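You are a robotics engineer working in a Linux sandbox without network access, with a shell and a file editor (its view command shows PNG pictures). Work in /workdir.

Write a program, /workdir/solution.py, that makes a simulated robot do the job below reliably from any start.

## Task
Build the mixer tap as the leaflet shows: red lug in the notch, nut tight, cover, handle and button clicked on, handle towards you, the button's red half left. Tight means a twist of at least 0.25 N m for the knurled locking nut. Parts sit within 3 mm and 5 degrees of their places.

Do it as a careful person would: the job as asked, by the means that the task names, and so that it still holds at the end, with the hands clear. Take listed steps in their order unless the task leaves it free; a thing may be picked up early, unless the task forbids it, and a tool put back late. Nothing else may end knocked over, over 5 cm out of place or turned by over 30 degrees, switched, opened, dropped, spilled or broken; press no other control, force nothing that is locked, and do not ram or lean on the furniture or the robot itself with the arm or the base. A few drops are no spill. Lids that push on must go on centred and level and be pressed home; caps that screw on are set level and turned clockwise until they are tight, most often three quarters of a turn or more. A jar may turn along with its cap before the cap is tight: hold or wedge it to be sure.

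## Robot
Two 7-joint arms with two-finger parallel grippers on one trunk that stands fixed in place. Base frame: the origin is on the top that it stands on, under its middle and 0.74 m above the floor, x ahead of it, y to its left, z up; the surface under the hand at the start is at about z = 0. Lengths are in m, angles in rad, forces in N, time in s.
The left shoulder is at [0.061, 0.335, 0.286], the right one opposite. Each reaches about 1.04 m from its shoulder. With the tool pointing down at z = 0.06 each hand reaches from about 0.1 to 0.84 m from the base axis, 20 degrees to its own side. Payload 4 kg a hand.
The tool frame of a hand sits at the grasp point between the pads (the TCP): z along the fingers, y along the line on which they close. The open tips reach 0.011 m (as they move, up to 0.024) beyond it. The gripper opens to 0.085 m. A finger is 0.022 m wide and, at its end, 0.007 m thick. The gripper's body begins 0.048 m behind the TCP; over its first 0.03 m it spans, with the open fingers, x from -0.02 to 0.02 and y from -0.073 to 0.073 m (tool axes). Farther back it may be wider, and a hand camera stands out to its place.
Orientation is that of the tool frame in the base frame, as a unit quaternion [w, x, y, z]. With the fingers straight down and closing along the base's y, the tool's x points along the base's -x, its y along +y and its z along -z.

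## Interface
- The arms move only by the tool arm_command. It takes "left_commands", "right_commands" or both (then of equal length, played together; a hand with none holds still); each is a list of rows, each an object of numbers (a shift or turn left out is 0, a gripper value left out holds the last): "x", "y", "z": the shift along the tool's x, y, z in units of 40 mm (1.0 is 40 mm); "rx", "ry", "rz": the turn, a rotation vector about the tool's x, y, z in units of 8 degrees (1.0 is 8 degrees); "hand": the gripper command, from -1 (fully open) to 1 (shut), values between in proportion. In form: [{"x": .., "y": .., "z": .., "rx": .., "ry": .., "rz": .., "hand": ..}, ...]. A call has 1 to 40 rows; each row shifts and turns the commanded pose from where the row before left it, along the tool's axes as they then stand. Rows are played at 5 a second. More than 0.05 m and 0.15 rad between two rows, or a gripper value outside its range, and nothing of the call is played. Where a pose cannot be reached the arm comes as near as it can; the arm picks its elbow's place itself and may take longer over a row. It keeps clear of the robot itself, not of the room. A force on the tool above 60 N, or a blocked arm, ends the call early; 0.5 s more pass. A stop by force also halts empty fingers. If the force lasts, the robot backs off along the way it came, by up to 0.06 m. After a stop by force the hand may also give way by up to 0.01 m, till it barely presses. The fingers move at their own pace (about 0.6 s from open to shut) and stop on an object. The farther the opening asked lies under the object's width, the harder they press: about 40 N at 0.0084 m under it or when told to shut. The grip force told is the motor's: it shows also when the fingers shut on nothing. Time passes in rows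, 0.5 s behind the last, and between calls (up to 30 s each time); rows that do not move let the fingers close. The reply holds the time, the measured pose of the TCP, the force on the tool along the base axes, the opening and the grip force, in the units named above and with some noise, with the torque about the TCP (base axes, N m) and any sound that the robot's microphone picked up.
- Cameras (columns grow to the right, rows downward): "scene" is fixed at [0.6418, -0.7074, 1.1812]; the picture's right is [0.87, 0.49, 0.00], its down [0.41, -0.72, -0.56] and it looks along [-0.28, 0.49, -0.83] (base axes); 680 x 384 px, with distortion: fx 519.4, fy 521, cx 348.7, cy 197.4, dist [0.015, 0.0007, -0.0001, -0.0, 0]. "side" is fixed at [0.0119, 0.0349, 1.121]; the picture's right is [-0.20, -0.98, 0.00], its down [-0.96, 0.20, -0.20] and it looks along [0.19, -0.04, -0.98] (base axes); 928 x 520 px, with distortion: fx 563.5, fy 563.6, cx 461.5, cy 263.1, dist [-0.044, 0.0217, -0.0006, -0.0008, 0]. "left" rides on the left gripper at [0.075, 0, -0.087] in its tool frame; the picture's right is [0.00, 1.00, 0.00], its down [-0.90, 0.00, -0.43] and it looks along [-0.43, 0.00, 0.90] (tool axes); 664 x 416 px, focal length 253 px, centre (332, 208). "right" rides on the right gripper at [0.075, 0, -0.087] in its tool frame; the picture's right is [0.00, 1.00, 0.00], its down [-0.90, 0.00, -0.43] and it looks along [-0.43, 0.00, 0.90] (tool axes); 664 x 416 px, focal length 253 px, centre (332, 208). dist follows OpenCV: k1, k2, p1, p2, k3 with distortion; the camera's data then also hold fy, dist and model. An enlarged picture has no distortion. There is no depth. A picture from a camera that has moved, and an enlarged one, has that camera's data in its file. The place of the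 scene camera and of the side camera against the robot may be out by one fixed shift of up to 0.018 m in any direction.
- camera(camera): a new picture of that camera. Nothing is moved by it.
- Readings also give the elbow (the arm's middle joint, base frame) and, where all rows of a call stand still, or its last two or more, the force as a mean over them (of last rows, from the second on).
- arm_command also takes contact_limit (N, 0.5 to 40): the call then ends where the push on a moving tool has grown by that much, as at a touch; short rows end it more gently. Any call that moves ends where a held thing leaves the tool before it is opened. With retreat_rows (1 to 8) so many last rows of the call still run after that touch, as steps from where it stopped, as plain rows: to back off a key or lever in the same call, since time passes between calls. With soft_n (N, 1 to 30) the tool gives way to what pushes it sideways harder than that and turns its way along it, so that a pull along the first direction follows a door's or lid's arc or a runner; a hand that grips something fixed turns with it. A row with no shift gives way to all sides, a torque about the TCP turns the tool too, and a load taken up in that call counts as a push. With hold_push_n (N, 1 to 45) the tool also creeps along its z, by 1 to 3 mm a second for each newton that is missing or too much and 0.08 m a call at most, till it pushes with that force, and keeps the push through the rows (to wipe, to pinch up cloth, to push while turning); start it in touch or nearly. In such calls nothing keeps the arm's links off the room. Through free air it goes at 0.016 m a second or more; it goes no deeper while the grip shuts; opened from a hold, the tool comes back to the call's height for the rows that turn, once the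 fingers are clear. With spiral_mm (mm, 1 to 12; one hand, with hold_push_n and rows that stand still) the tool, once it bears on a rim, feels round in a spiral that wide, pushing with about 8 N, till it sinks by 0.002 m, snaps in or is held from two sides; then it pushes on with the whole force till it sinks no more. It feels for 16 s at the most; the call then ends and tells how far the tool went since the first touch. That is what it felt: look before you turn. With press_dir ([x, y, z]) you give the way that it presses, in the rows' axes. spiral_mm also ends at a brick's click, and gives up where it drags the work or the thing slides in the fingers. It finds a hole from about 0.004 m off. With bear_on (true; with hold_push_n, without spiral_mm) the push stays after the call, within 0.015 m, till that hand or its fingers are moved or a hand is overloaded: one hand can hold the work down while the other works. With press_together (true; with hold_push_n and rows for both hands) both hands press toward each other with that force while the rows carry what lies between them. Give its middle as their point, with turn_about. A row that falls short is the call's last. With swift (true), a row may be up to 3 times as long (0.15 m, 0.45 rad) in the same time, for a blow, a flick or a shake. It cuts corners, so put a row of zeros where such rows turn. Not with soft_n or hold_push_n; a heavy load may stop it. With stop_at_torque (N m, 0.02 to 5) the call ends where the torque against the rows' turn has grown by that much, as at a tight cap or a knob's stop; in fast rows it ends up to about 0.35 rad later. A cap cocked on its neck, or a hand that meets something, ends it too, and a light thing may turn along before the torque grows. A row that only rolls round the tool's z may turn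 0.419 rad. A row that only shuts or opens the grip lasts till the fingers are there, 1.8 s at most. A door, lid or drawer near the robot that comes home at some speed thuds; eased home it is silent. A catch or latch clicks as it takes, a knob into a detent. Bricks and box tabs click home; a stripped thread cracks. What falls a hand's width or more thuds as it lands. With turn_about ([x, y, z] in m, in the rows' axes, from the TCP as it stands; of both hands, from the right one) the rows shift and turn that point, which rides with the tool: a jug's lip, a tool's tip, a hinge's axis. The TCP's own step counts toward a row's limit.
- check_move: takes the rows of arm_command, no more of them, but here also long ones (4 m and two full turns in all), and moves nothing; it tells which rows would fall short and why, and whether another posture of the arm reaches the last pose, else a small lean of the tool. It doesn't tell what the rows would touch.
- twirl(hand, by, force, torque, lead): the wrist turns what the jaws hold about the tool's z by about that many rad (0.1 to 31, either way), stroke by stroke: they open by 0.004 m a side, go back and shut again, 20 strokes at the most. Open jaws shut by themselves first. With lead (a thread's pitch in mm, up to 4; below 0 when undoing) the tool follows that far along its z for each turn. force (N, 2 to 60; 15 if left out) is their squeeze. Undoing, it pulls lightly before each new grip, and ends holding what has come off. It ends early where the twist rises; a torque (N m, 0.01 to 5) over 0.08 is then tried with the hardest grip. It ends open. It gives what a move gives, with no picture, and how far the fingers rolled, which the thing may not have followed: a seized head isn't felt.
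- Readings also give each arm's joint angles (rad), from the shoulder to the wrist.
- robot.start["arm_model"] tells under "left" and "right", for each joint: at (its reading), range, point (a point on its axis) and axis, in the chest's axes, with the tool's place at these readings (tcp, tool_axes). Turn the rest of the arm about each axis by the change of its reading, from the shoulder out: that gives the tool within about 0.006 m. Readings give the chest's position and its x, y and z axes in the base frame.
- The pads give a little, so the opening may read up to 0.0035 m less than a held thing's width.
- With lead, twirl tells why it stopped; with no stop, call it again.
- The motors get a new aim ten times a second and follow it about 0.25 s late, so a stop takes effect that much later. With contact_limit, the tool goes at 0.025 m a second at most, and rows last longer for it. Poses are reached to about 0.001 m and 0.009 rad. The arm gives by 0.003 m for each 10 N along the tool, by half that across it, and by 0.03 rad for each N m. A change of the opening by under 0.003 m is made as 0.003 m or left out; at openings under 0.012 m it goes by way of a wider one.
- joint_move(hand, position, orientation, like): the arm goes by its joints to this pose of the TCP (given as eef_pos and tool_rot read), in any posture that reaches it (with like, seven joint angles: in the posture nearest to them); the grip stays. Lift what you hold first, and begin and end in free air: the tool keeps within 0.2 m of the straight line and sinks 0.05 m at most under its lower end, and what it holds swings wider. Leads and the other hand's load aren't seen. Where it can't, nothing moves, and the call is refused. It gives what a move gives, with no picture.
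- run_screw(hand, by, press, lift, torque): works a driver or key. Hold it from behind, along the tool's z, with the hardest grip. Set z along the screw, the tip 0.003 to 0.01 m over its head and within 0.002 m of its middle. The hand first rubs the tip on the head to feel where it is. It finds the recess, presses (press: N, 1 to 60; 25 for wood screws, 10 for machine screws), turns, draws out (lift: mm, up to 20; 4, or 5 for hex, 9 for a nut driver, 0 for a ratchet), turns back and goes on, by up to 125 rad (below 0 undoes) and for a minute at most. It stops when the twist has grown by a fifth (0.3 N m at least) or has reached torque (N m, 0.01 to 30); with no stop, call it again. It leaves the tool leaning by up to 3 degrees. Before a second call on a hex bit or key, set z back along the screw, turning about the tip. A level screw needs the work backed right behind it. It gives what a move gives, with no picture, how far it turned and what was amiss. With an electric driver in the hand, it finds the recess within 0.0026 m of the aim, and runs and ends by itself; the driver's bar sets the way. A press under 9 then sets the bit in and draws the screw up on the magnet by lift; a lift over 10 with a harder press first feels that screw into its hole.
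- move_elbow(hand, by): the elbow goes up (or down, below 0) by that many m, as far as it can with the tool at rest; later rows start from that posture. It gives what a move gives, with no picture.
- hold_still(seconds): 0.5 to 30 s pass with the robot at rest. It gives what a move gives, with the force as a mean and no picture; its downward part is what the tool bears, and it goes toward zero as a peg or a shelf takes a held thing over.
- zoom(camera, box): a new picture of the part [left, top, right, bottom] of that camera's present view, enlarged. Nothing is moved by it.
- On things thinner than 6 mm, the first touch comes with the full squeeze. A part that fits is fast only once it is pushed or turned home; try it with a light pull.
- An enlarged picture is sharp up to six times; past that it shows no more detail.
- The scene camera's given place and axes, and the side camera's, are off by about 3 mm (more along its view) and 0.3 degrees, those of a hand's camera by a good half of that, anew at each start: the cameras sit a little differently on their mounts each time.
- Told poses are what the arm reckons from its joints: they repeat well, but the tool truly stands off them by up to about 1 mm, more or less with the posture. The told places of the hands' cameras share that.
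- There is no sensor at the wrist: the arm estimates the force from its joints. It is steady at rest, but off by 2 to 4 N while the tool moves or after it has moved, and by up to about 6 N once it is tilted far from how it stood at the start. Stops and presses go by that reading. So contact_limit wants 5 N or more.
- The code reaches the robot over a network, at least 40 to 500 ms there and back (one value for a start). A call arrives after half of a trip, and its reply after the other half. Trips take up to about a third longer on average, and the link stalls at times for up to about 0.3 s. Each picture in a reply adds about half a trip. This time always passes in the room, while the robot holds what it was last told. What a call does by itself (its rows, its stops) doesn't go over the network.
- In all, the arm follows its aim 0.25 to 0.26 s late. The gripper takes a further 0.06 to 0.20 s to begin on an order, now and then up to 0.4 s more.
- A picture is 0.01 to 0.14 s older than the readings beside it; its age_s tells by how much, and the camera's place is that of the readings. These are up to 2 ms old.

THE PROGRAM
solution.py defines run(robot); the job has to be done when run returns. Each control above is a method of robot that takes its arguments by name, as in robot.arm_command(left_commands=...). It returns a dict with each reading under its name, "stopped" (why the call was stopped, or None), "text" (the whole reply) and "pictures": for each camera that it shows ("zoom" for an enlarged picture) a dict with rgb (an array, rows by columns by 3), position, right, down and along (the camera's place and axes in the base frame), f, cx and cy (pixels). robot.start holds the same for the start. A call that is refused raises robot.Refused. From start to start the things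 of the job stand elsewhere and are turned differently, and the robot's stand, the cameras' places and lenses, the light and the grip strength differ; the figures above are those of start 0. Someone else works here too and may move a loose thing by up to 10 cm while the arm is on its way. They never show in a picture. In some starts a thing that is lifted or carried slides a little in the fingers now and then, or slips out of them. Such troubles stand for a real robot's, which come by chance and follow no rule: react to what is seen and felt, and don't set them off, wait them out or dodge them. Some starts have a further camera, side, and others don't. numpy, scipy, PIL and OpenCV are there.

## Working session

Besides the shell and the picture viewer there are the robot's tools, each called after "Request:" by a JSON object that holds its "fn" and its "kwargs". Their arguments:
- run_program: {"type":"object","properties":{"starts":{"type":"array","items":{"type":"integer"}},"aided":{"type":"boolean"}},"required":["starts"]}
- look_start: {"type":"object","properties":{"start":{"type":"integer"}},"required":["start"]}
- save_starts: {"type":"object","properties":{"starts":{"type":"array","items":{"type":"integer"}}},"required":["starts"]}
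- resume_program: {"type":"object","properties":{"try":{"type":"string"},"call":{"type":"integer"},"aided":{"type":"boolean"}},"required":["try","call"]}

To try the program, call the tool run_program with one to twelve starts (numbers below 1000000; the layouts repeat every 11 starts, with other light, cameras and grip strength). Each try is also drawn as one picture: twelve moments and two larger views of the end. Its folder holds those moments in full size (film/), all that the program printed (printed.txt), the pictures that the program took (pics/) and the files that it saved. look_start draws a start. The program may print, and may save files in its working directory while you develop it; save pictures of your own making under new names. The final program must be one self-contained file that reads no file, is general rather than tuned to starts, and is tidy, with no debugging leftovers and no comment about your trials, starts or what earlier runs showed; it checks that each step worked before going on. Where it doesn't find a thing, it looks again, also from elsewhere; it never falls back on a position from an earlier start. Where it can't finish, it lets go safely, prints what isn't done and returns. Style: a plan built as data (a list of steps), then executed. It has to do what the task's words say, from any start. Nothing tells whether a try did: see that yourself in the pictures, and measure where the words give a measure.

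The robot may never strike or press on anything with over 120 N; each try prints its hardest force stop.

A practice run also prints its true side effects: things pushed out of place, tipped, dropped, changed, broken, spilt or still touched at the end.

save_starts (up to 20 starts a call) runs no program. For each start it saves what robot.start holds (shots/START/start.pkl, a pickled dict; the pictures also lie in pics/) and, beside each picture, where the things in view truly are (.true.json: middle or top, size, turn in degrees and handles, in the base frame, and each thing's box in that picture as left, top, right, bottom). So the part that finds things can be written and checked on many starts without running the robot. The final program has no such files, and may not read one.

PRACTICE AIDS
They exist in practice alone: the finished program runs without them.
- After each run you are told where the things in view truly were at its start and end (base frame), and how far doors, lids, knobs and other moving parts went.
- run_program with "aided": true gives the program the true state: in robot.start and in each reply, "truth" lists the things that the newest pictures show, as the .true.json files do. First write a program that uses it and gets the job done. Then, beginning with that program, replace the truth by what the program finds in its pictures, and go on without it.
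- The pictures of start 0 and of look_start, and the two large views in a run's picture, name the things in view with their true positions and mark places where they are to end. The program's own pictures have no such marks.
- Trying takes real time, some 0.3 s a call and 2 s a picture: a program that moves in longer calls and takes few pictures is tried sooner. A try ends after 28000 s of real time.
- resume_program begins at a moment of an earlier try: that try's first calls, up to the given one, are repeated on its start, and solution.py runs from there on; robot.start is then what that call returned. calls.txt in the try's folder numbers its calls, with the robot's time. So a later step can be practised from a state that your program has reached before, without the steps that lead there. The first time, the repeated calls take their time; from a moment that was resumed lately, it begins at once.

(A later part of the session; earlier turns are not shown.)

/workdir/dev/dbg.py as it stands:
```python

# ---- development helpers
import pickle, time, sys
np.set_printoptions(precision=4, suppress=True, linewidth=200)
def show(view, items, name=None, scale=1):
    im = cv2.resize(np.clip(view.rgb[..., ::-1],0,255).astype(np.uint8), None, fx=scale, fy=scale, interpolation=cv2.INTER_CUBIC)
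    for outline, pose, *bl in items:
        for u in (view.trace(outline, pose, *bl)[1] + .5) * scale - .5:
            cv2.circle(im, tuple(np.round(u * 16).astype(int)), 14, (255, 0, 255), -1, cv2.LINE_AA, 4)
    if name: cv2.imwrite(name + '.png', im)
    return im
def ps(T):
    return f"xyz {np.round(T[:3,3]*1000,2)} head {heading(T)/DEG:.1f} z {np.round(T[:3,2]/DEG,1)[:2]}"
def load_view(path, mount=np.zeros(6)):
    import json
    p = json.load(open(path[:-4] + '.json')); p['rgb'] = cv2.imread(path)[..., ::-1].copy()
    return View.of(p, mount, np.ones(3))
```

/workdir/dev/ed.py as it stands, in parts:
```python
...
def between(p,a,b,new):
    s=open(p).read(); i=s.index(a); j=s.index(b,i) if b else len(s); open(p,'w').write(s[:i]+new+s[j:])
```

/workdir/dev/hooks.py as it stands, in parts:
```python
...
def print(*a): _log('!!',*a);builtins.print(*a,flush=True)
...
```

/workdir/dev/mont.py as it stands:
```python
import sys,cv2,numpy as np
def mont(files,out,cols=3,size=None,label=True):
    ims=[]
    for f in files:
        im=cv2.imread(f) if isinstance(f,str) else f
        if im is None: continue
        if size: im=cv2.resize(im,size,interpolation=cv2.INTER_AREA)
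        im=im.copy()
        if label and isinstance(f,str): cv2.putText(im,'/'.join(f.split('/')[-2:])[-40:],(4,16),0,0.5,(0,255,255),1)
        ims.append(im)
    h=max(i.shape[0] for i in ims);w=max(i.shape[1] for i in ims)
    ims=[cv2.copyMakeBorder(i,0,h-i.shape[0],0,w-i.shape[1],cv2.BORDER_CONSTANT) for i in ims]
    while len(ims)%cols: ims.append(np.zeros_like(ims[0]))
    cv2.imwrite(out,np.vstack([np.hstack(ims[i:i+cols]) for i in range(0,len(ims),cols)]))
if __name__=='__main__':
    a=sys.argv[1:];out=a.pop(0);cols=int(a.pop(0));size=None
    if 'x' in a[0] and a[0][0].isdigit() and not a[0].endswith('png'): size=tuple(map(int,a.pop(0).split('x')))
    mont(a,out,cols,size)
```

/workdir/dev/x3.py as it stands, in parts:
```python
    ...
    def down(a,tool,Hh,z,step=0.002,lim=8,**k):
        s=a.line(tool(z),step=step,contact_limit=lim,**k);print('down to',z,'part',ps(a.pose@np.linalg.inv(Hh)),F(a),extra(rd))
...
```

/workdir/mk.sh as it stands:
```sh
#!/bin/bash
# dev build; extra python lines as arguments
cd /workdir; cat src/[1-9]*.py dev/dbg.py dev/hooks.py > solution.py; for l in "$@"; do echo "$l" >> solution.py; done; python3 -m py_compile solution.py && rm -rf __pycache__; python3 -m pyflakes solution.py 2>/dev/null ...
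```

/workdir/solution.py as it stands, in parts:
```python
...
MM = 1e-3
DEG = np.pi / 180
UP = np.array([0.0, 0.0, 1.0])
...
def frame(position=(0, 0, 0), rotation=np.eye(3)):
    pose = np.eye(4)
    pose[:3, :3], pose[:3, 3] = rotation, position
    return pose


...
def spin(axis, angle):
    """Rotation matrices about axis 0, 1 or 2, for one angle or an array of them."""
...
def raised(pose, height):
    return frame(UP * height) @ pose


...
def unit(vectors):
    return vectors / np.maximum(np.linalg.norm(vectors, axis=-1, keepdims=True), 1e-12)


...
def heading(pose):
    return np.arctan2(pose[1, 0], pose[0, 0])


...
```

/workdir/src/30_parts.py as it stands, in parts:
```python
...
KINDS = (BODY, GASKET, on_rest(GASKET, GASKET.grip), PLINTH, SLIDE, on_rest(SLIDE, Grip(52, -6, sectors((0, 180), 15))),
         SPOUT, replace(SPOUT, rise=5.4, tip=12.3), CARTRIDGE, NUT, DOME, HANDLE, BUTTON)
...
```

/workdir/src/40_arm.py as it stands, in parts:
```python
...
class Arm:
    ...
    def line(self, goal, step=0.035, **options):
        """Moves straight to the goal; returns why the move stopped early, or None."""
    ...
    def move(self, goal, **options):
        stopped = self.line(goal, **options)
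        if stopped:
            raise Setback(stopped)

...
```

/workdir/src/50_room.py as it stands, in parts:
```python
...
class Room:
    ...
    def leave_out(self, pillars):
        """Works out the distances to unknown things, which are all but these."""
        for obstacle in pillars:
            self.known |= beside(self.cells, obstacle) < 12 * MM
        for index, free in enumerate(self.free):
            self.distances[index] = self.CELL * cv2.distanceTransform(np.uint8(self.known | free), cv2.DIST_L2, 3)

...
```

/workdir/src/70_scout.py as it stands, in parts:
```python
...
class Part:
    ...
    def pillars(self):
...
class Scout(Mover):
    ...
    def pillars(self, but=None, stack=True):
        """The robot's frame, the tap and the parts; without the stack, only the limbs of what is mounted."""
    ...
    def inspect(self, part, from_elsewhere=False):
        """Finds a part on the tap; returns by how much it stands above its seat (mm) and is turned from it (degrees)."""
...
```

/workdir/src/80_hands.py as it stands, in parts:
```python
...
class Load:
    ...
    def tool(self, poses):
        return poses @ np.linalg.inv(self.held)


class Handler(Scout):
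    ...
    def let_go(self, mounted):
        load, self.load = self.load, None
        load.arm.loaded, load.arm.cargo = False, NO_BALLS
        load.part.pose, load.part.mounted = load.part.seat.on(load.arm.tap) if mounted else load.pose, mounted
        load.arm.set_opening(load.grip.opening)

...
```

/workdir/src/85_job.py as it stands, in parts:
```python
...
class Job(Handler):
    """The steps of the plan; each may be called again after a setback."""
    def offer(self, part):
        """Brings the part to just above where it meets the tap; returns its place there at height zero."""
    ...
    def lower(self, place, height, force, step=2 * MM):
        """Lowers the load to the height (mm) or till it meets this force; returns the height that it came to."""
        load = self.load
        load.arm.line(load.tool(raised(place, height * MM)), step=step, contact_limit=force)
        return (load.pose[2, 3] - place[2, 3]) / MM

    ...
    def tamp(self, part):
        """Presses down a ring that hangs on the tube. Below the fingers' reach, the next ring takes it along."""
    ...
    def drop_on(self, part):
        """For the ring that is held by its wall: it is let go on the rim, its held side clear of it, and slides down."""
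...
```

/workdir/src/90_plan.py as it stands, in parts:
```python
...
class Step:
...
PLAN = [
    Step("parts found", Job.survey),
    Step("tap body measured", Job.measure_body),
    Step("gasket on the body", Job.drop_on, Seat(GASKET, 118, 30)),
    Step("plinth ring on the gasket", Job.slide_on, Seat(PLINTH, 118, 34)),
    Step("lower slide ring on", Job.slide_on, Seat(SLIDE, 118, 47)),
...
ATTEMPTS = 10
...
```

```bash
cd /workdir; cat dev/x2.py dev/x4.py | cut -c1-220; for r in 007 008 009 010 011; do echo "## $r"; ls runs/${r}_*/ | head -30 | tr '\n' ' '; head -c 1800 runs/${r}_*/printed.txt; done
```

```text
def tr(a,name):
    return [ (np.round(np.array(t.get('middle',t.get('top')))*1000,1).tolist()) for t in a.readings.get('truth',[]) if name in t['name']]
def run(robot):
    rd=dict(robot.start);L=Arm(robot,'left',rd);R=Arm(robot,'right',rd)
    print(rd['truth'][0])
    goto(R,hand_down([0.3,-0.45,0.35],180*DEG))
    a=L
    # plinth
    P=frame([0.454,0.182,0]);yaw=180*DEG
    for k,(tipz,sq) in enumerate(((0.002,0.004),(0.001,0.012),(0.002,0.004),(0.004,0.004))):
        T=hand_down(P[:3,3]+[0,0,0.12],yaw);goto(a,T)
        v=a.zoom(P[:3,3]+[0,0,.013],0.07);P,q=fit(v,SH['plinth'],P,reach=0.04,depth=0,doubt=(.005,.005,1e-4,1e-5,1e-5,1e-6))
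        P[2,3]=0;print(ps(P),q)
        a.set_opening(0.074)
        G=hand_down((P@[0,0,tipz+tip_reach(0.058),1])[:3],yaw)
        a.line(raised(G,0.02));print(a.line(G,contact_limit=10),F(a));a.settle(G)
        a.set_opening(0.058-sq);print('closed',F(a))
        show(a.zoom(P[:3,3]+[0,0,.01],0.045),[],f'pl{k}_0')
        for j in range(1,4):
            print(a.line(raised(G,0.006*j)),F(a))
        show(a.zoom(P[:3,3]+[0,0,.028],0.045),[],f'pl{k}_1');scenezoom(robot,P[:3,3]+[0,0,.02],f'pl{k}_2')
        a.call('hold_still',seconds=4);print(F(a))
        a.line(raised(G,0.002));a.set_opening(0.074);a.line(raised(G,0.05))
    a.line(raised(a.aim,0.1))
    P=frame([0.3,0.277,0.014]);yaw=77*DEG
    goto(a,hand_down(P[:3,3]+[0,0,0.12],yaw))
    v=a.zoom(P[:3,3]+[0,0,.004],0.04);P,q=fit(v,SH['gasket'],P);print(ps(P),q)
    a.set_opening(0.07)
    G=hand_down((P@[0,0,-0.004+tip_reach(0.056),1])[:3],yaw)
    a.line(raised(G,0.02));a.settle(G)
    for w in (58,54,51,48,45,40):
        a.set_opening(w*MM);a.call('hold_still',seconds=0.5);print(w,F(a))
        show(a.zoom(P[:3,3]+[0,0,.004],0.04),[(SH['gasket'],P)],f'ga{w}')
    a.set_opening(0.07);show(a.zoom(P[:3,3]+[0,0,.004],0.04),[(SH['gasket'],P)],f'ga_open')
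    a.line(raised(G,0.1))
def tr(rd,name): return [t['centre'] for t in rd.get('truth',[]) if name in t['name']]
def run(robot):
    rd=dict(robot.start);robot.start['arm_model']=pickle.load(open('/workdir/shots/0/start.pkl','rb'))['arm_model']
    L=Arm(robot,'left',rd);R=Arm(robot,'right',rd);ax,L.mount,R.mount=pickle.load(open('/workdir/my/state.pkl','rb'))
    a=L;P=frame([0.3,0.277,0.014]);yaw=77*DEG
    goto(a,hand_down([0.3,0.277,0.25],yaw))
    for k,(mode,w) in enumerate((('od',0.040),('od',0.030),('wall',0.003),('wall',0.0))):
        a.line(hand_down(P[:3,3]+[0,0,0.11],yaw))
        v=a.zoom(P[:3,3]+[0,0,.004],0.05);P,q=fit(v,SH['gasket'],P,reach=.015,depth=0,doubt=(.005,.005,.0005,1e-5,1e-5,1e-6));print(mode,w,ps(P),q)
        if mode=='od': a.set_opening(0.07);G=hand_down((P@[0,0,-0.007+tip_reach(w),1])[:3],yaw)
        else: a.set_opening(0.022);G=hand_down((P@[0,0,0.0005+tip_reach(0.01),1])[:3],yaw)@frame([0,0.023,0])
        a.line(raised(G,0.02));print(a.line(G,contact_limit=8),F(a));a.settle(G)
        a.set_opening(w);print('closed',F(a));keep(a.zoom(P[:3,3]+[0,0,.004],0.04),f'g{k}_0')
        a.line(raised(G,0.02),step=0.01)
        for j in range(1,3):
            keep(a.zoom(P[:3,3]+[0,0,.024],0.04),f'g{k}_{j}');r=a.call('camera',camera='scene');print(F(a),tr(r,'gasket'));a.call('hold_still',seconds=5)
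        a.line(raised(G,0.001),contact_limit=8);a.set_opening(0.07 if mode=='od' else 0.022);a.line(raised(G,0.04))
## 007
cal_left0.png cal_left1.png cal_left2.png cal_left3.png cal_right0.png cal_right1.png cal_right2.png cal_right3.png calls.txt film film.png gasket_done.png gasket_hover.png gasket_lift.png gasket_low.png gasket_scene.png gasket_table.png pics plinth_done.png plinth_hover.png plinth_lift.png plinth_low.png plinth_scene.png plinth_table.png printed.txt slide_done.png slide_hover.png slide_lift.png slide_low.png slide_scene.png goto right xyz [ 295.27 -100.    227.96] head 180.0 z [0. 0.] ok True err [ 0.1  0.3 -0.1] 0.11 like [ 0.77  0.15 -0.    1.98 -0.    1.02  2.37] got [ 0.68  0.15 -0.1   1.97  0.02  1.02  2.35] dt 2.5
   xyz [255.66 -99.65   2.43] head -0.0 z [-0.  0.] 0.6955512781161058
goto right xyz [257.58 -95.53 155.18] head -120.0 z [-12.1 -21. ] ok True err [0.  0.2 0.2] 0.21 like [ 1.23  0.55  0.45  1.81 -0.13  1.26 -2.82] got [ 1.25  0.55  0.48  1.82 -0.13  1.26 -2.81] dt 16.3
   xyz [255.15 -98.79   2.3 ] head 0.0 z [-0. -0.] 0.6801695813727889
goto right xyz [230.52 -57.61 178.72] head -60.0 z [0. 0.] ok True err [ 0.1 -0.3  0.2] 0.19 like [ 1.01  0.21 -0.    2.09 -0.    0.84 -2.06] got [ 1.03  0.21  0.03  2.09 -0.01  0.84 -2.05] dt 3.5
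   xyz [ 254.68 -100.61    2.16] head -0.0 z [ 0. -0.] 0.7195938570249873
goto right xyz [ 275.39 -100.    183.65] head -0.0 z [0. 0.] ok True err [ 0.  -0.4 -0.4] 0.23 like [ 0.82  0.19 -0.    2.1  -0.    0.86 -0.82] got [ 0.78  0.19 -0.03  2.1   0.    0.86 -0.82] dt 4.9
   xyz [ 255.22 -101.04    2.01] head 0.0 z [ 0. -0.] 0.7523975495692714
calib right [  -0.8506   -0.9865    1.8117    0.3748    0.3652    0.7908  255.4086 -100.2713  118.2061] [ 0.2 -0.4  0.5 -0.2  0.6  0.9  0.1 -0.3 -0.4 -0.1  0.1 -1.  -0.4 -0.5  0.9  0.1  0.1  0.3  0.2]
goto right xyz [ 300. -450.  350.] head 180.0 z [0. 0.] ok True err [ 0.4 -0.4 -0.3] 0.36 like [-0.46 -0.1  -0.    1.82 -0.    1.43 -2.68] got [-0.45 -0.1   0.02  1.82 -0.    1.43 -2.67] dt 6.3
goto left xyz [250. -50. 300.] head 180.0 z [0. 0.] ok True err [ 0.2 -0.4 -0.1] 0.11 like [1.11 0.29 0.   1.54 0.   1.32 2.03] got [ 1.12  0.29  0.02  1.53 -0.    1.32  2.04] dt 14.4
goto left xyz [ 214.73 -100.    227.96] head 0.0 z [0. 0.] ok True err [0.4 0.4 0.2] 0.16 like [ 1.23  0.42  0.    1.59  0.    1.14 -1.## 008
calls.txt film film.png ga40.png ga45.png ga48.png ga51.png ga54.png ga58.png ga_open.png pics pl0_0.png pl0_1.png pl0_2.png pl1_0.png pl1_1.png pl1_2.png pl2_0.png pl2_1.png pl2_2.png pl3_0.png pl3_1.png pl3_2.png printed.txt solution.py {'name': 'base gasket', 'centre': [0.3, 0.277, 0.016], 'size': [0.054, 0.054, 0.004], 'yaw': -103.0, 'tilt': 0, 'foot_top_z': [0.014, 0.018]}
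goto right xyz [ 300. -450.  350.] head 180.0 z [0. 0.] ok True err [0.2 0.5 0. ] 0.26 like [-0.46 -0.1  -0.    1.82 -0.    1.43 -2.68] got [-0.39 -0.11  0.07  1.82  0.    1.42 -2.68] dt 15.5
goto left xyz [454. 182. 120.] head 180.0 z [0. 0.] ok True err [0.2 0.2 0. ] 0.16 like [0.36 0.5  0.   1.87 0.   0.77 2.78] got [ 0.31  0.5  -0.06  1.87  0.04  0.77  2.74] dt 16.4
xyz [455.86 183.93   0.  ] head 0.0 z [ 0. -0.] 0.8742143890085244
None z 21.0 F [-0.9 -2.8  0.9] T [ 0.39 -0.15  0.09] w 74.3 ff 0.2 t 36.3
closed z 21.2 F [-0.1 -3.9 -1.1] T [ 0.44 -0.07  0.1 ] w 56.8 ff 19.1 t 41.4
None z 27.2 F [ 0.  -2.2 -2.7] T [0.2  0.01 0.07] w 56.8 ff 19.0 t 42.7
None z 33.3 F [-1.4 -1.2 -3.3] T [ 0.09 -0.14  0.11] w 56.8 ff 18.3 t 43.6
None z 39.5 F [-0.5 -2.1 -4.4] T [0.24 0.04 0.14] w 56.8 ff 19.0 t 44.5
z 39.4 F [-0.5 -2.1 -4.3] T [0.22 0.05 0.15] w 56.8 ff 19.1 t 50.0
goto left xyz [455.86 183.93 120.  ] head 180.0 z [0. 0.] ok True err [ 0.2 -0.1  0.1] 0.16 like [0.35 0.5  0.   1.87 0.   0.77 2.79] got [ 0.31  0.5  -0.05  1.87  0.04  0.77  2.75] dt 1.4
xyz [456.3 185.6   0. ] head 0.0 z [ 0. -0.] 0.8760671803240236
None z 20.0 F [-0.9 -1.5 -2. ] T [ 0.2  -0.14  0.17] w 74.1 ff 0.1 t 58.7
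closed z 20.3 F [-0.4  0.2 -1.8] T [-0.03 -0.09  0.11] w 56.0 ff 36.8 t 63.7
None z 26.5 F [-0.3 -0.6 -2.6] T [ 0.13 -0.11  0.06] w 56.0 ff 36.2 t 65.0
None z 32.7 F [-1.5  0.3 -1.9] T [-0.04 -0.23  0.03] w 56.0 ff 36.8 t 65.9
None z 38.8 F [-2.5  0.2 -1.3] T [ 0.04 -0.4   0.08] w 56.0 ff 36.6 t 66.8
z 38.6 F [-2.5  0.2 -1.4] T [ 0.03 -0.41  0.07] w 56.0 ff 37.1 t 72.3
goto left xyz [456.3 185.6 120. ] head 180.0 z [0. 0.] ok True err [-0.   0.3  1. ## 009
cal_left0.png cal_left1.png cal_left2.png cal_left3.png cal_right0.png cal_right1.png cal_right2.png cal_right3.png calls.txt film film.png gasket_after.png gasket_done.png gasket_free.png gasket_hover.png gasket_lift.png gasket_on.png gasket_scene.png gasket_table.png pics plinth_after.png plinth_done.png plinth_hover.png plinth_lift.png plinth_scene.png plinth_table.png printed.txt slide_after.png slide_done.png slide_hover.png goto right xyz [ 295.27 -100.    227.96] head 180.0 z [0. 0.] ok True err [-0.1 -0.3  0.1] 0.11 dt 2.6
   xyz [255.63 -99.62   2.37] head -0.0 z [-0.  0.] 0.6669588297194855
goto right xyz [257.58 -95.53 155.18] head -120.0 z [-12.1 -21. ] ok True err [0.5 0.  0. ] 0.37 dt 16.2
   xyz [255.15 -98.83   2.33] head -0.0 z [-0. -0.] 0.6972125916212902
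goto right xyz [230.52 -57.61 178.72] head -60.0 z [0. 0.] ok True err [ 0.1 -0.1 -0.1] 0.2 dt 3.6
   xyz [ 254.71 -100.63    2.22] head -0.0 z [ 0. -0.] 0.704084248168723
goto right xyz [ 275.39 -100.    183.65] head -0.0 z [0. 0.] ok True err [ 0.3  0.4 -0.3] 0.28 dt 4.9
   xyz [ 255.25 -101.04    1.97] head 0.0 z [ 0. -0.] 0.7367820232383281
calib right [  -0.8421   -0.9582    1.7974    0.2519    0.2924    0.7162  255.418  -100.2633  118.2274] [ 0.2 -0.3  0.3 -0.2  0.6  1.   0.1 -0.3 -0.2 -0.2  0.1 -1.1 -0.4 -0.5  0.9  0.1  0.1  0.2  0.2]
goto right xyz [ 300. -450.  350.] head 180.0 z [0. 0.] ok True err [-0.1 -0.3  0. ] 0.43 dt 6.3
goto left xyz [250. -50. 300.] head 180.0 z [0. 0.] ok True err [ 0.3 -0.4  0.1] 0.11 dt 14.4
goto left xyz [ 214.73 -100.    227.96] head 0.0 z [0. 0.] ok True err [ 0.6 -0.1  0.3] 0.2 dt 10.3
   xyz [ 252.4  -104.56    0.46] head -0.0 z [0. 0.] 0.8253444014123984
goto left xyz [ 252.42 -104.47  155.18] head 60.0 z [12.1 21. ] ok True err [-0.2  0.3  0.2] 0.11 dt 5.0
   xyz [ 256.74 -104.78   -0.37] head 0.0 z [0. 0.] 0.7301241271895755
goto left xyz [ 279.48 -142.39  178.72] head 120.0 z [0. 0.] ok True err [ 0.   0.1 -0. ] 0.11 dt 16.6
   xyz [ 258.66 -101.54    0.54] head -0.0 z [-0.  0.] 0.7698255466705196
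goto left xyz [ 234.61 -100.    183.65] head 180.0 z [0. 0.] ok True err [-0.4 -0.2 -0.2] 0.23 dt 3.8
   xyz [256.78 -97.7    0.67] head 0.0 z [-0. -0.] 0.8020417945826643
calib left [  ## 010
calls.txt film film.png g0_0.png g0_1.png g0_2.png g1_0.png g1_1.png g1_2.png g2_0.png g2_1.png g2_2.png g3_0.png g3_1.png g3_2.png pics printed.txt solution.py views.pkl goto left xyz [300. 277. 250.] head 77.0 z [0. 0.] ok True err [-0.2  0.1 -0.2] 0.26 dt 11.1
od 0.04 xyz [299.34 275.64  13.84] head 0.0 z [-0.  0.] 0.8349816111244167
None z 29.5 F [-0.9 -2.1  1.1] T [ 0.3  -0.14  0.15] w 70.4 ff 0.0 t 104.5
closed z 29.8 F [-0.6 -2.2  0.6] T [ 0.3  -0.18  0.11] w 41.2 ff 1.0 t 109.6
z 49.4 F [-1.1 -1.6 -1.8] T [ 0.19 -0.09  0.12] w 40.7 ff 2.0 t 111.2 [[0.299, 0.277, 0.016]]
z 49.5 F [-1.1 -1.8 -1.6] T [ 0.23 -0.09  0.12] w 40.5 ff 0.0 t 117.7 [[0.299, 0.277, 0.016]]
od 0.03 xyz [298.29 275.6   13.74] head 0.0 z [-0.  0.] 0.8396883095347969
None z 30.6 F [-0.3 -1.  -0.3] T [ 0.2  -0.03  0.13] w 70.4 ff 0.0 t 133.2
closed z 31.0 F [ 0.  -1.5  0. ] T [ 0.27 -0.1   0.08] w 32.1 ff 18.0 t 138.5
z 50.9 F [ 0.1 -0.7 -1.6] T [ 0.18 -0.11  0.14] w 32.1 ff 18.1 t 140.0 [[0.299, 0.277, 0.035]]
z 50.8 F [ 1.3 -0.7 -1.6] T [0.15 0.1  0.16] w 29.3 ff 6.8 t 146.4 [[0.299, 0.277, 0.032]]
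wall 0.003 xyz [296.85 276.71  13.65] head 0.0 z [-0.  0.] 0.8311419930360777
None z 38.4 F [ 1.5 -0.5 -0.4] T [0.14 0.15 0.1 ] w 22.0 ff 0.0 t 162.3
closed z 38.5 F [ 0.9  0.4 -0.1] T [0.01 0.12 0.05] w 9.2 ff 29.0 t 166.4
z 58.8 F [-0.2 -0.4 -1.1] T [ 0.18 -0.07  0.1 ] w 9.2 ff 29.5 t 168.1 [[0.297, 0.276, 0.036]]
z 58.5 F [-0.3 -0.3 -1.2] T [ 0.18 -0.08  0.1 ] w 9.2 ff 29.0 t 174.5 [[0.297, 0.276, 0.036]]
wall 0.0 xyz [296.9  275.16  13.76] head 0.0 z [-0.  0.] 0.8544410980661965
None z 38.7 F [-1.  -2.   0.1] T [ 0.22 -0.13  0.12] w 22.0 ff 0.1 t 189.8
closed z 39.0 F [-0.2 -2.9  0.5] T [ 0.32 -0.04  0.1 ] w 9.2 ff 39.2 t 194.8
z 58.8 F [ 0.8  0.7 -1.8] T [-0.08  0.07  0.02] w 9.2 ff 40.3 t 196.5 [[0.297, 0.275, 0.036]]
z 58.6 F [ 0.8  0.6 -1.8] T [-0.07  0.07  0.02] w 9.2 ff 40.3 t 202.9 [[0.297, 0.275, 0.036]]
## 011
button_after.png button_done.png button_hover.png button_lift.png button_scene.png button_table.png calls.txt cart_after.png cart_done.png cart_hover.png cart_lift.png cart_scene.png cart_table.png dome_after.png dome_done.png dome_hover.png dome_lift.png dome_scene.png dome_table.png film film.png gasket_after.png gasket_done.png gasket_free.png gasket_hover.png gasket_lift.png gasket_on.png gasket_scene.png gasket_table.png handle_after.png ===== 0 gasket 87.3
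goto left xyz [300. 277. 270.] head 77.0 z [0. 0.] ok True err [-0.2  0.   0.5] 0.24 dt 11.0
gasket table xyz [299.16 275.39  13.97] head 0.0 z [-0.  0.] 0.8530073421668434
None z 38.2 F [ 0.6 -3.2  1.3] T [0.41 0.07 0.08] w 22.0 ff 0.1 t 105.3
closed z 40.3 F [ 0.7 -3.1  3.8] T [0.43 0.24 0.11] w 8.4 ff 40.4 t 106.4
stopped in row 3 (left hand): the held thing left the tool; the commanded pose is now the measured one z 67.4 F [ 0.1 -1.8 -0.4] T [0.32 0.06 0.11] w 0.0 ff 32.4 t 107.6
gasket in hand lift expected xyz [299.37 274.84  40.97] head 0.0 z [-0.2  0.1] seen xyz [300.32 273.27  46.7 ] head -0.0 z [-0.4 -0.1] 0.12
z 270.5 F [-0.4 -2.9 -0.7] T [ 0.44 -0.07  0.16] w 0.0 ff 31.4 t 110.6
goto left xyz [ 277.61 -101.18  270.  ] head 90.0 z [-0.1  0.1] ok True err [-0.3 -0.1 -0.4] 0.29 dt 4.1
gasket in hand hover expected xyz [ 254.75 -101.11  129.9 ] head 13.1 z [-0.2 -0.2] seen xyz [ 255.6  -100.15  126.61] head 13.1 z [0.  0.9] 0.16
z 148.5 F [-0.4 -2.2  1.3] T [ 0.35 -0.18  0.1 ] w 0.0 ff 31.7 t 124.4
down to 0.1165 part xyz [ 254.05 -101.51  116.5 ] head 13.1 z [-0.2 -0.2] z 142.9 F [ 0.8 -2.6  1. ] T [0.41 0.03 0.08] w 0.0 ff 31.4 t 125.8  | 
z 143.2 F [ 1.  -1.6  1.1] T [0.22 0.1  0.05] w 18.1 ff 0.0 t 129.2  | 
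 | 
done xyz [ 259.21 -108.42   25.73] head -180.0 z [ 0.9 -0.4] 0.12566353587134677
===== 1 plinth 132.1
goto left xyz [454. 182. 270.] head 180.0 z [0. 0.] ok True err [ 0.1 -0.4  0.3] 0.16 dt 16.6
plinth table xyz [453.91 180.53  -0.28] head 0.0 z [ 0. -0.] 0.9433192176270236
None z 19.9 F [-0.4 -0.9 -0.1] T [ 0.07 -0.07  0.21] w 76.4 ff 0.0 t 155.5
closed z 20.3 F [-0.9 -1.4  0.7] T [ 0.08 -0.08  0.21] w 56.8 ff 35.9 t 156.8
None z 60.7 F [-1.  -2.  -2.3] T [ 0.33 -0.19  0.06] w 56.8 ff 36.0 t 158.6
plinth in hand lift expected xy
```

```bash
cd /workdir; python3 dev/mont.py my/m.png 3 runs/008_start0/ga54.png runs/008_start0/ga48.png runs/008_start0/ga40.png runs/010_start0/g1_1.png runs/011_start0/gasket_on.png runs/009_start0/gasket_on.png; grep -h "lower to 115.5" -B1 -A1 runs/0[23]*/log.txt | cut -c1-170 | grep -v "^--" | head -70
```

```text
   #145 t292 r arm_c8 {'contact_limit': 6} p[278.4 199.3 142.2] F[-1.8 -1.1  5.3] w9.2 
  lower to 115.5 -> 118.1
   #146 t294 r arm_c1 [0.6] p[280.  199.6 141.9] F[-0.6 -0.2  7.3] w16.8 
   #105 t167 r arm_c8 {'contact_limit': 6} p[216.3 -26.5 145.9] F[-0.3 -0.1  1.1] w6.8 
  lower to 115.5 -> 115.9
   #106 t168 r arm_c1 [0.6] p[216.4 -26.6 145.8] F[-0.1 -0.3  1.5] w16.8 
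   #94 t160 r arm_c8 {'contact_limit': 6} p[261.2 -21.8 142.3] F[-0.4  0.5  4.1] w8.8 
  lower to 115.5 -> 118.0
   #95 t162 r arm_c1 [0.6] p[261.2 -22.1 142.3] F[-1.4  0.9 -0.2] w16.7 
   #92 t181 r arm_c8 {'contact_limit': 6} p[274.6 -88.1 142.6] F[0.3 0.1 0.5] w9.2 stopped in row 8 (right hand): TOUCH
  lower to 115.5 -> 118.6
   #93 t182 r arm_c1 [0.6] p[274.6 -88.1 142.5] F[0.4 0.3 0. ] w17.2 
   #90 t114 r arm_c8 {'contact_limit': 6} p[272.  -83.8 142.1] F[ 0.3 -0.6  1.3] w8.8 stopped in row 8 (right hand): TOUCH
  lower to 115.5 -> 117.9
   #91 t115 r arm_c1 [0.6] p[272.  -83.8 142. ] F[ 0.5 -0.9  1.4] w16.8 
   #126 t187 r arm_c8 {'contact_limit': 6} p[225.5 -37.8 142.5] F[ 0.  -2.  -1.3] w8.6 stopped in row 8 (right hand): TOUCH
  lower to 115.5 -> 119.0
   #127 t188 r arm_c1 [0.6] p[225.5 -37.8 142.5] F[ 0.  -1.9 -1.8] w16.9 
   #91 t125 r arm_c8 {'contact_limit': 6} p[275.9 -88.2 142.5] F[1.  1.8 2.9] w9.1 stopped in row 8 (right hand): TOUCH
  lower to 115.5 -> 117.8
   #92 t126 r arm_c1 [0.6] p[275.9 -88.1 142.4] F[1.1 2.1 2.4] w17.3 
   #90 t132 r arm_c8 {'contact_limit': 6} p[211.5 -27.7 142. ] F[1.1 0.3 0.4] w8.8 stopped in row 8 (right hand): TOUCH
  lower to 115.5 -> 117.3
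   #91 t133 r arm_c1 [0.6] p[211.5 -27.7 141.9] F[1.1 0.5 0. ] w16.8 
   #90 t127 r arm_c8 {'contact_limit': 6} p[267.2 -20.7 142.5] F[ 1.7 -2.1  1.5] w9.2 stopped in row 8 (right hand): TOUCH
  lower to 115.5 -> 118.3
   #91 t128 r arm_c1 [0.6] p[267.1 -20.7 142.4] F[ 1.6 -1.8  0.9] w16.8 
   #90 t120 r arm_c8 {'contact_limit': 6} p[279.3 -49.2 142.8] F[-2.3 -0.8  7. ] w8.9 
  lower to 115.5 -> 118.2
   #91 t121 r arm_c1 [0.6] p[279.3 -49.3 142.8] F[-1.7  0.3  1.9] w16.6 
```

View /workdir/my/m.png

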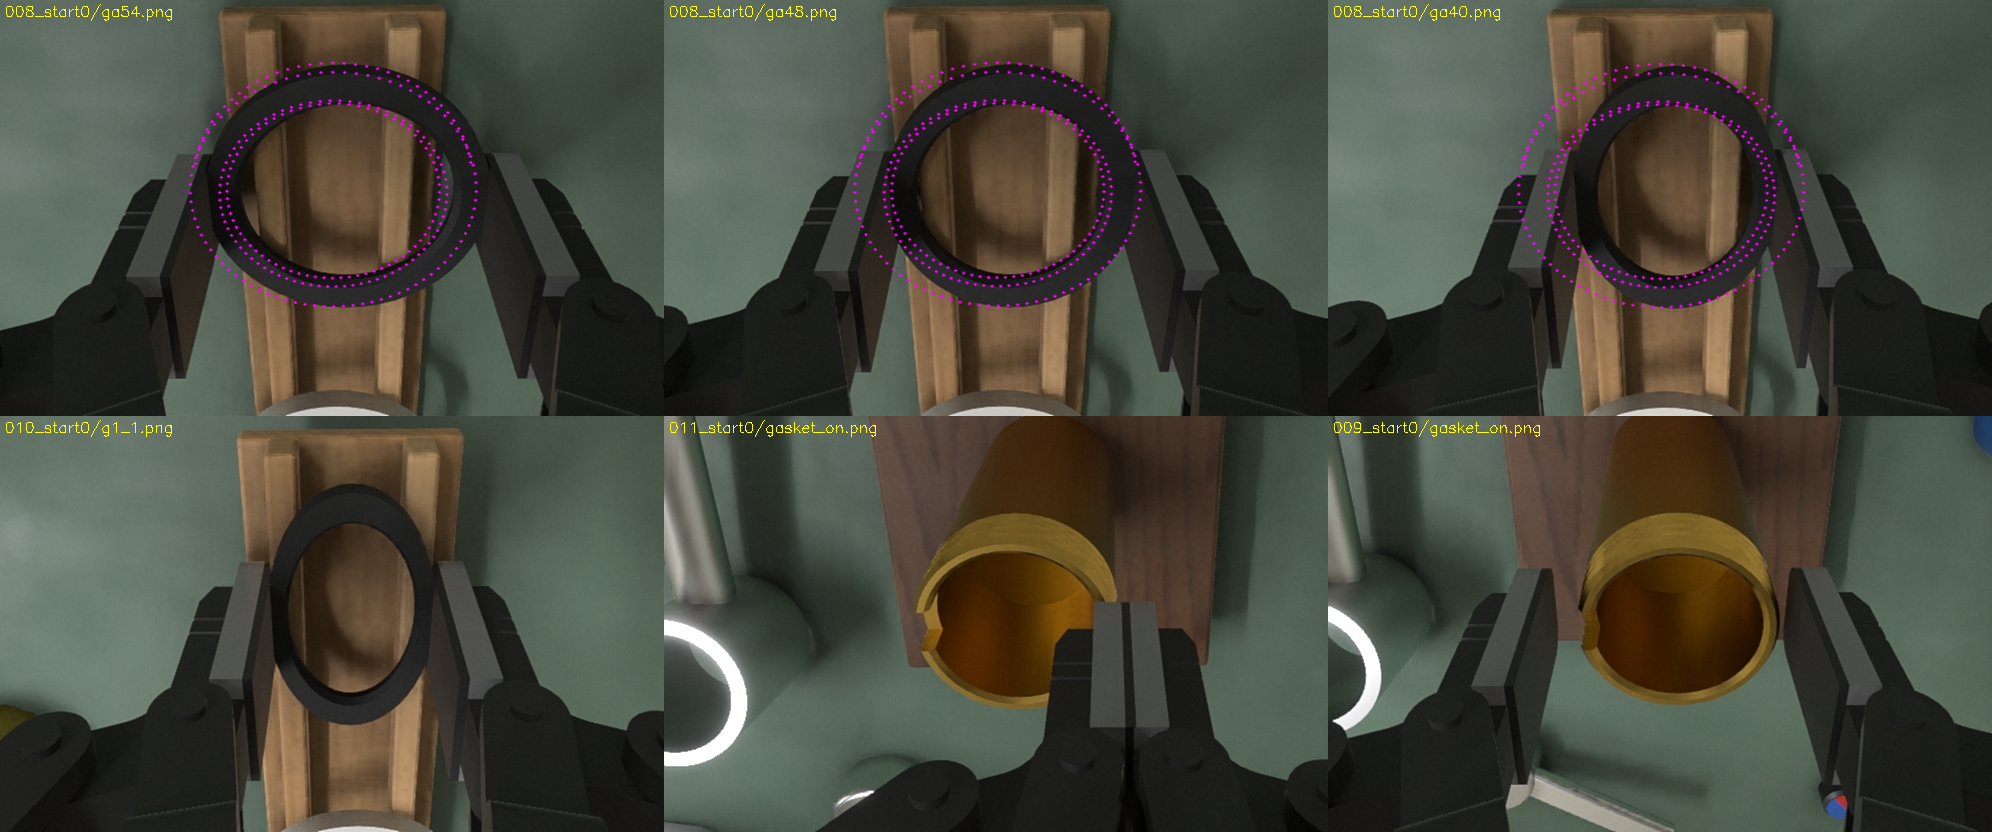

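```bash
cd /workdir; cat >> dev/hooks.py <<'E'
START=int(os.getcwd().rsplit('start',1)[-1]) if 'start' in os.getcwd() else 0
LAYOUT={0:'033_start33',1:'031_start23',2:'031_start24',3:'033_start36',4:'033_start37',5:'033_start38',6:'033_start39',7:'027_start7',8:'027_start8',9:'027_start9',10:'031_start21'}
def quick_survey(job):
    import gzip;st=pickle.load(gzip.open(f'/workdir/runs/{LAYOUT[START%11]}/state1.pkl','rb'));job.tap=st['tap']
    for p,(k,*r) in zip(job.parts.values(),st['parts']): p.kind=KINDS[k];p.pose,p.last_place,p.mounted,p.clicked=r
    job.room.free,job.room.known=st['room'];job.room.leave_out(job.pillars())
def quick(): PLAN[0]=Step('quick',quick_survey)
E
cat > /tmp/e.py <<'E'
exec(open('dev/ed.py').read())
p='src/85_job.py'
between(p,'    def drop_on','    def slide_on','''    def drop_on(self, part):
        """For the ring that is held by its wall: its free side is dipped over the rim and drawn against the tube,
        which brings the held side clear of the rim. Let go, it slides down."""
        if not part.mounted:
            place, arm = self.offer(part), self.load.arm
            outward = unit((arm.pose - place)[:3, 3] * [1, 1, 0])
            dipped = Rotation.from_rotvec(np.cross(outward, UP) * 5 * DEG).as_matrix() @ place[:3, :3]
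            place = frame(place[:3, 3] - 0.3 * MM * outward, dipped)
            arm.move(self.load.tool(raised(place, (part.seat.meets + 4) * MM)))
            self.lower(place, part.seat.meets - 3, 6, MM)
            arm.line(frame(1.5 * MM * outward) @ arm.aim)
            self.let_go(mounted=True)
        self.tamp(part)

''')
E
python3 /tmp/e.py; cat dev/ed.py; cat > dev/z1.py <<'E'
quick();STOP=3;ATTEMPTS=1
_offer=Job.offer
def _o(self,part):
    place=_offer(self,part);a=(START*0.618%1)*2*np.pi;out=heading(self.load.arm.pose)+np.pi/2
    out=unit((self.load.arm.pose - place)[:3, 3] * [1, 1, 0]);e=spin(2,a)@out*0.8*MM
    print('error out/side',round(0.8*np.cos(a),1),round(0.8*np.sin(a),1),'held side',round(np.arctan2(out[1],out[0])/DEG))
    return frame(e)@place
Job.offer=_o
Job.tamp=lambda s,p:print(s.inspect(p),ps(p.pose))
E
./mk.sh "$(cat dev/z1.py)"; sed -n '/def drop_on/,/def slide_on/p' src/85_job.py
```

```text
def sub(p,old,new):
    s=open(p).read(); assert s.count(old)==1,(p,old,s.count(old)); open(p,'w').write(s.replace(old,new))
def between(p,a,b,new):
    s=open(p).read(); i=s.index(a); j=s.index(b,i) if b else len(s); open(p,'w').write(s[:i]+new+s[j:])
    def drop_on(self, part):
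        """For the ring that is held by its wall: its free side is dipped over the rim and drawn against the tube,
        which brings the held side clear of the rim. Let go, it slides down."""
        if not part.mounted:
            place, arm = self.offer(part), self.load.arm
            outward = unit((arm.pose - place)[:3, 3] * [1, 1, 0])
            dipped = Rotation.from_rotvec(np.cross(outward, UP) * 5 * DEG).as_matrix() @ place[:3, :3]
            place = frame(place[:3, 3] - 0.3 * MM * outward, dipped)
            arm.move(self.load.tool(raised(place, (part.seat.meets + 4) * MM)))
            self.lower(place, part.seat.meets - 3, 6, MM)
            arm.line(frame(1.5 * MM * outward) @ arm.aim)
            self.let_go(mounted=True)
        self.tamp(part)

    def slide_on(self, part):
```

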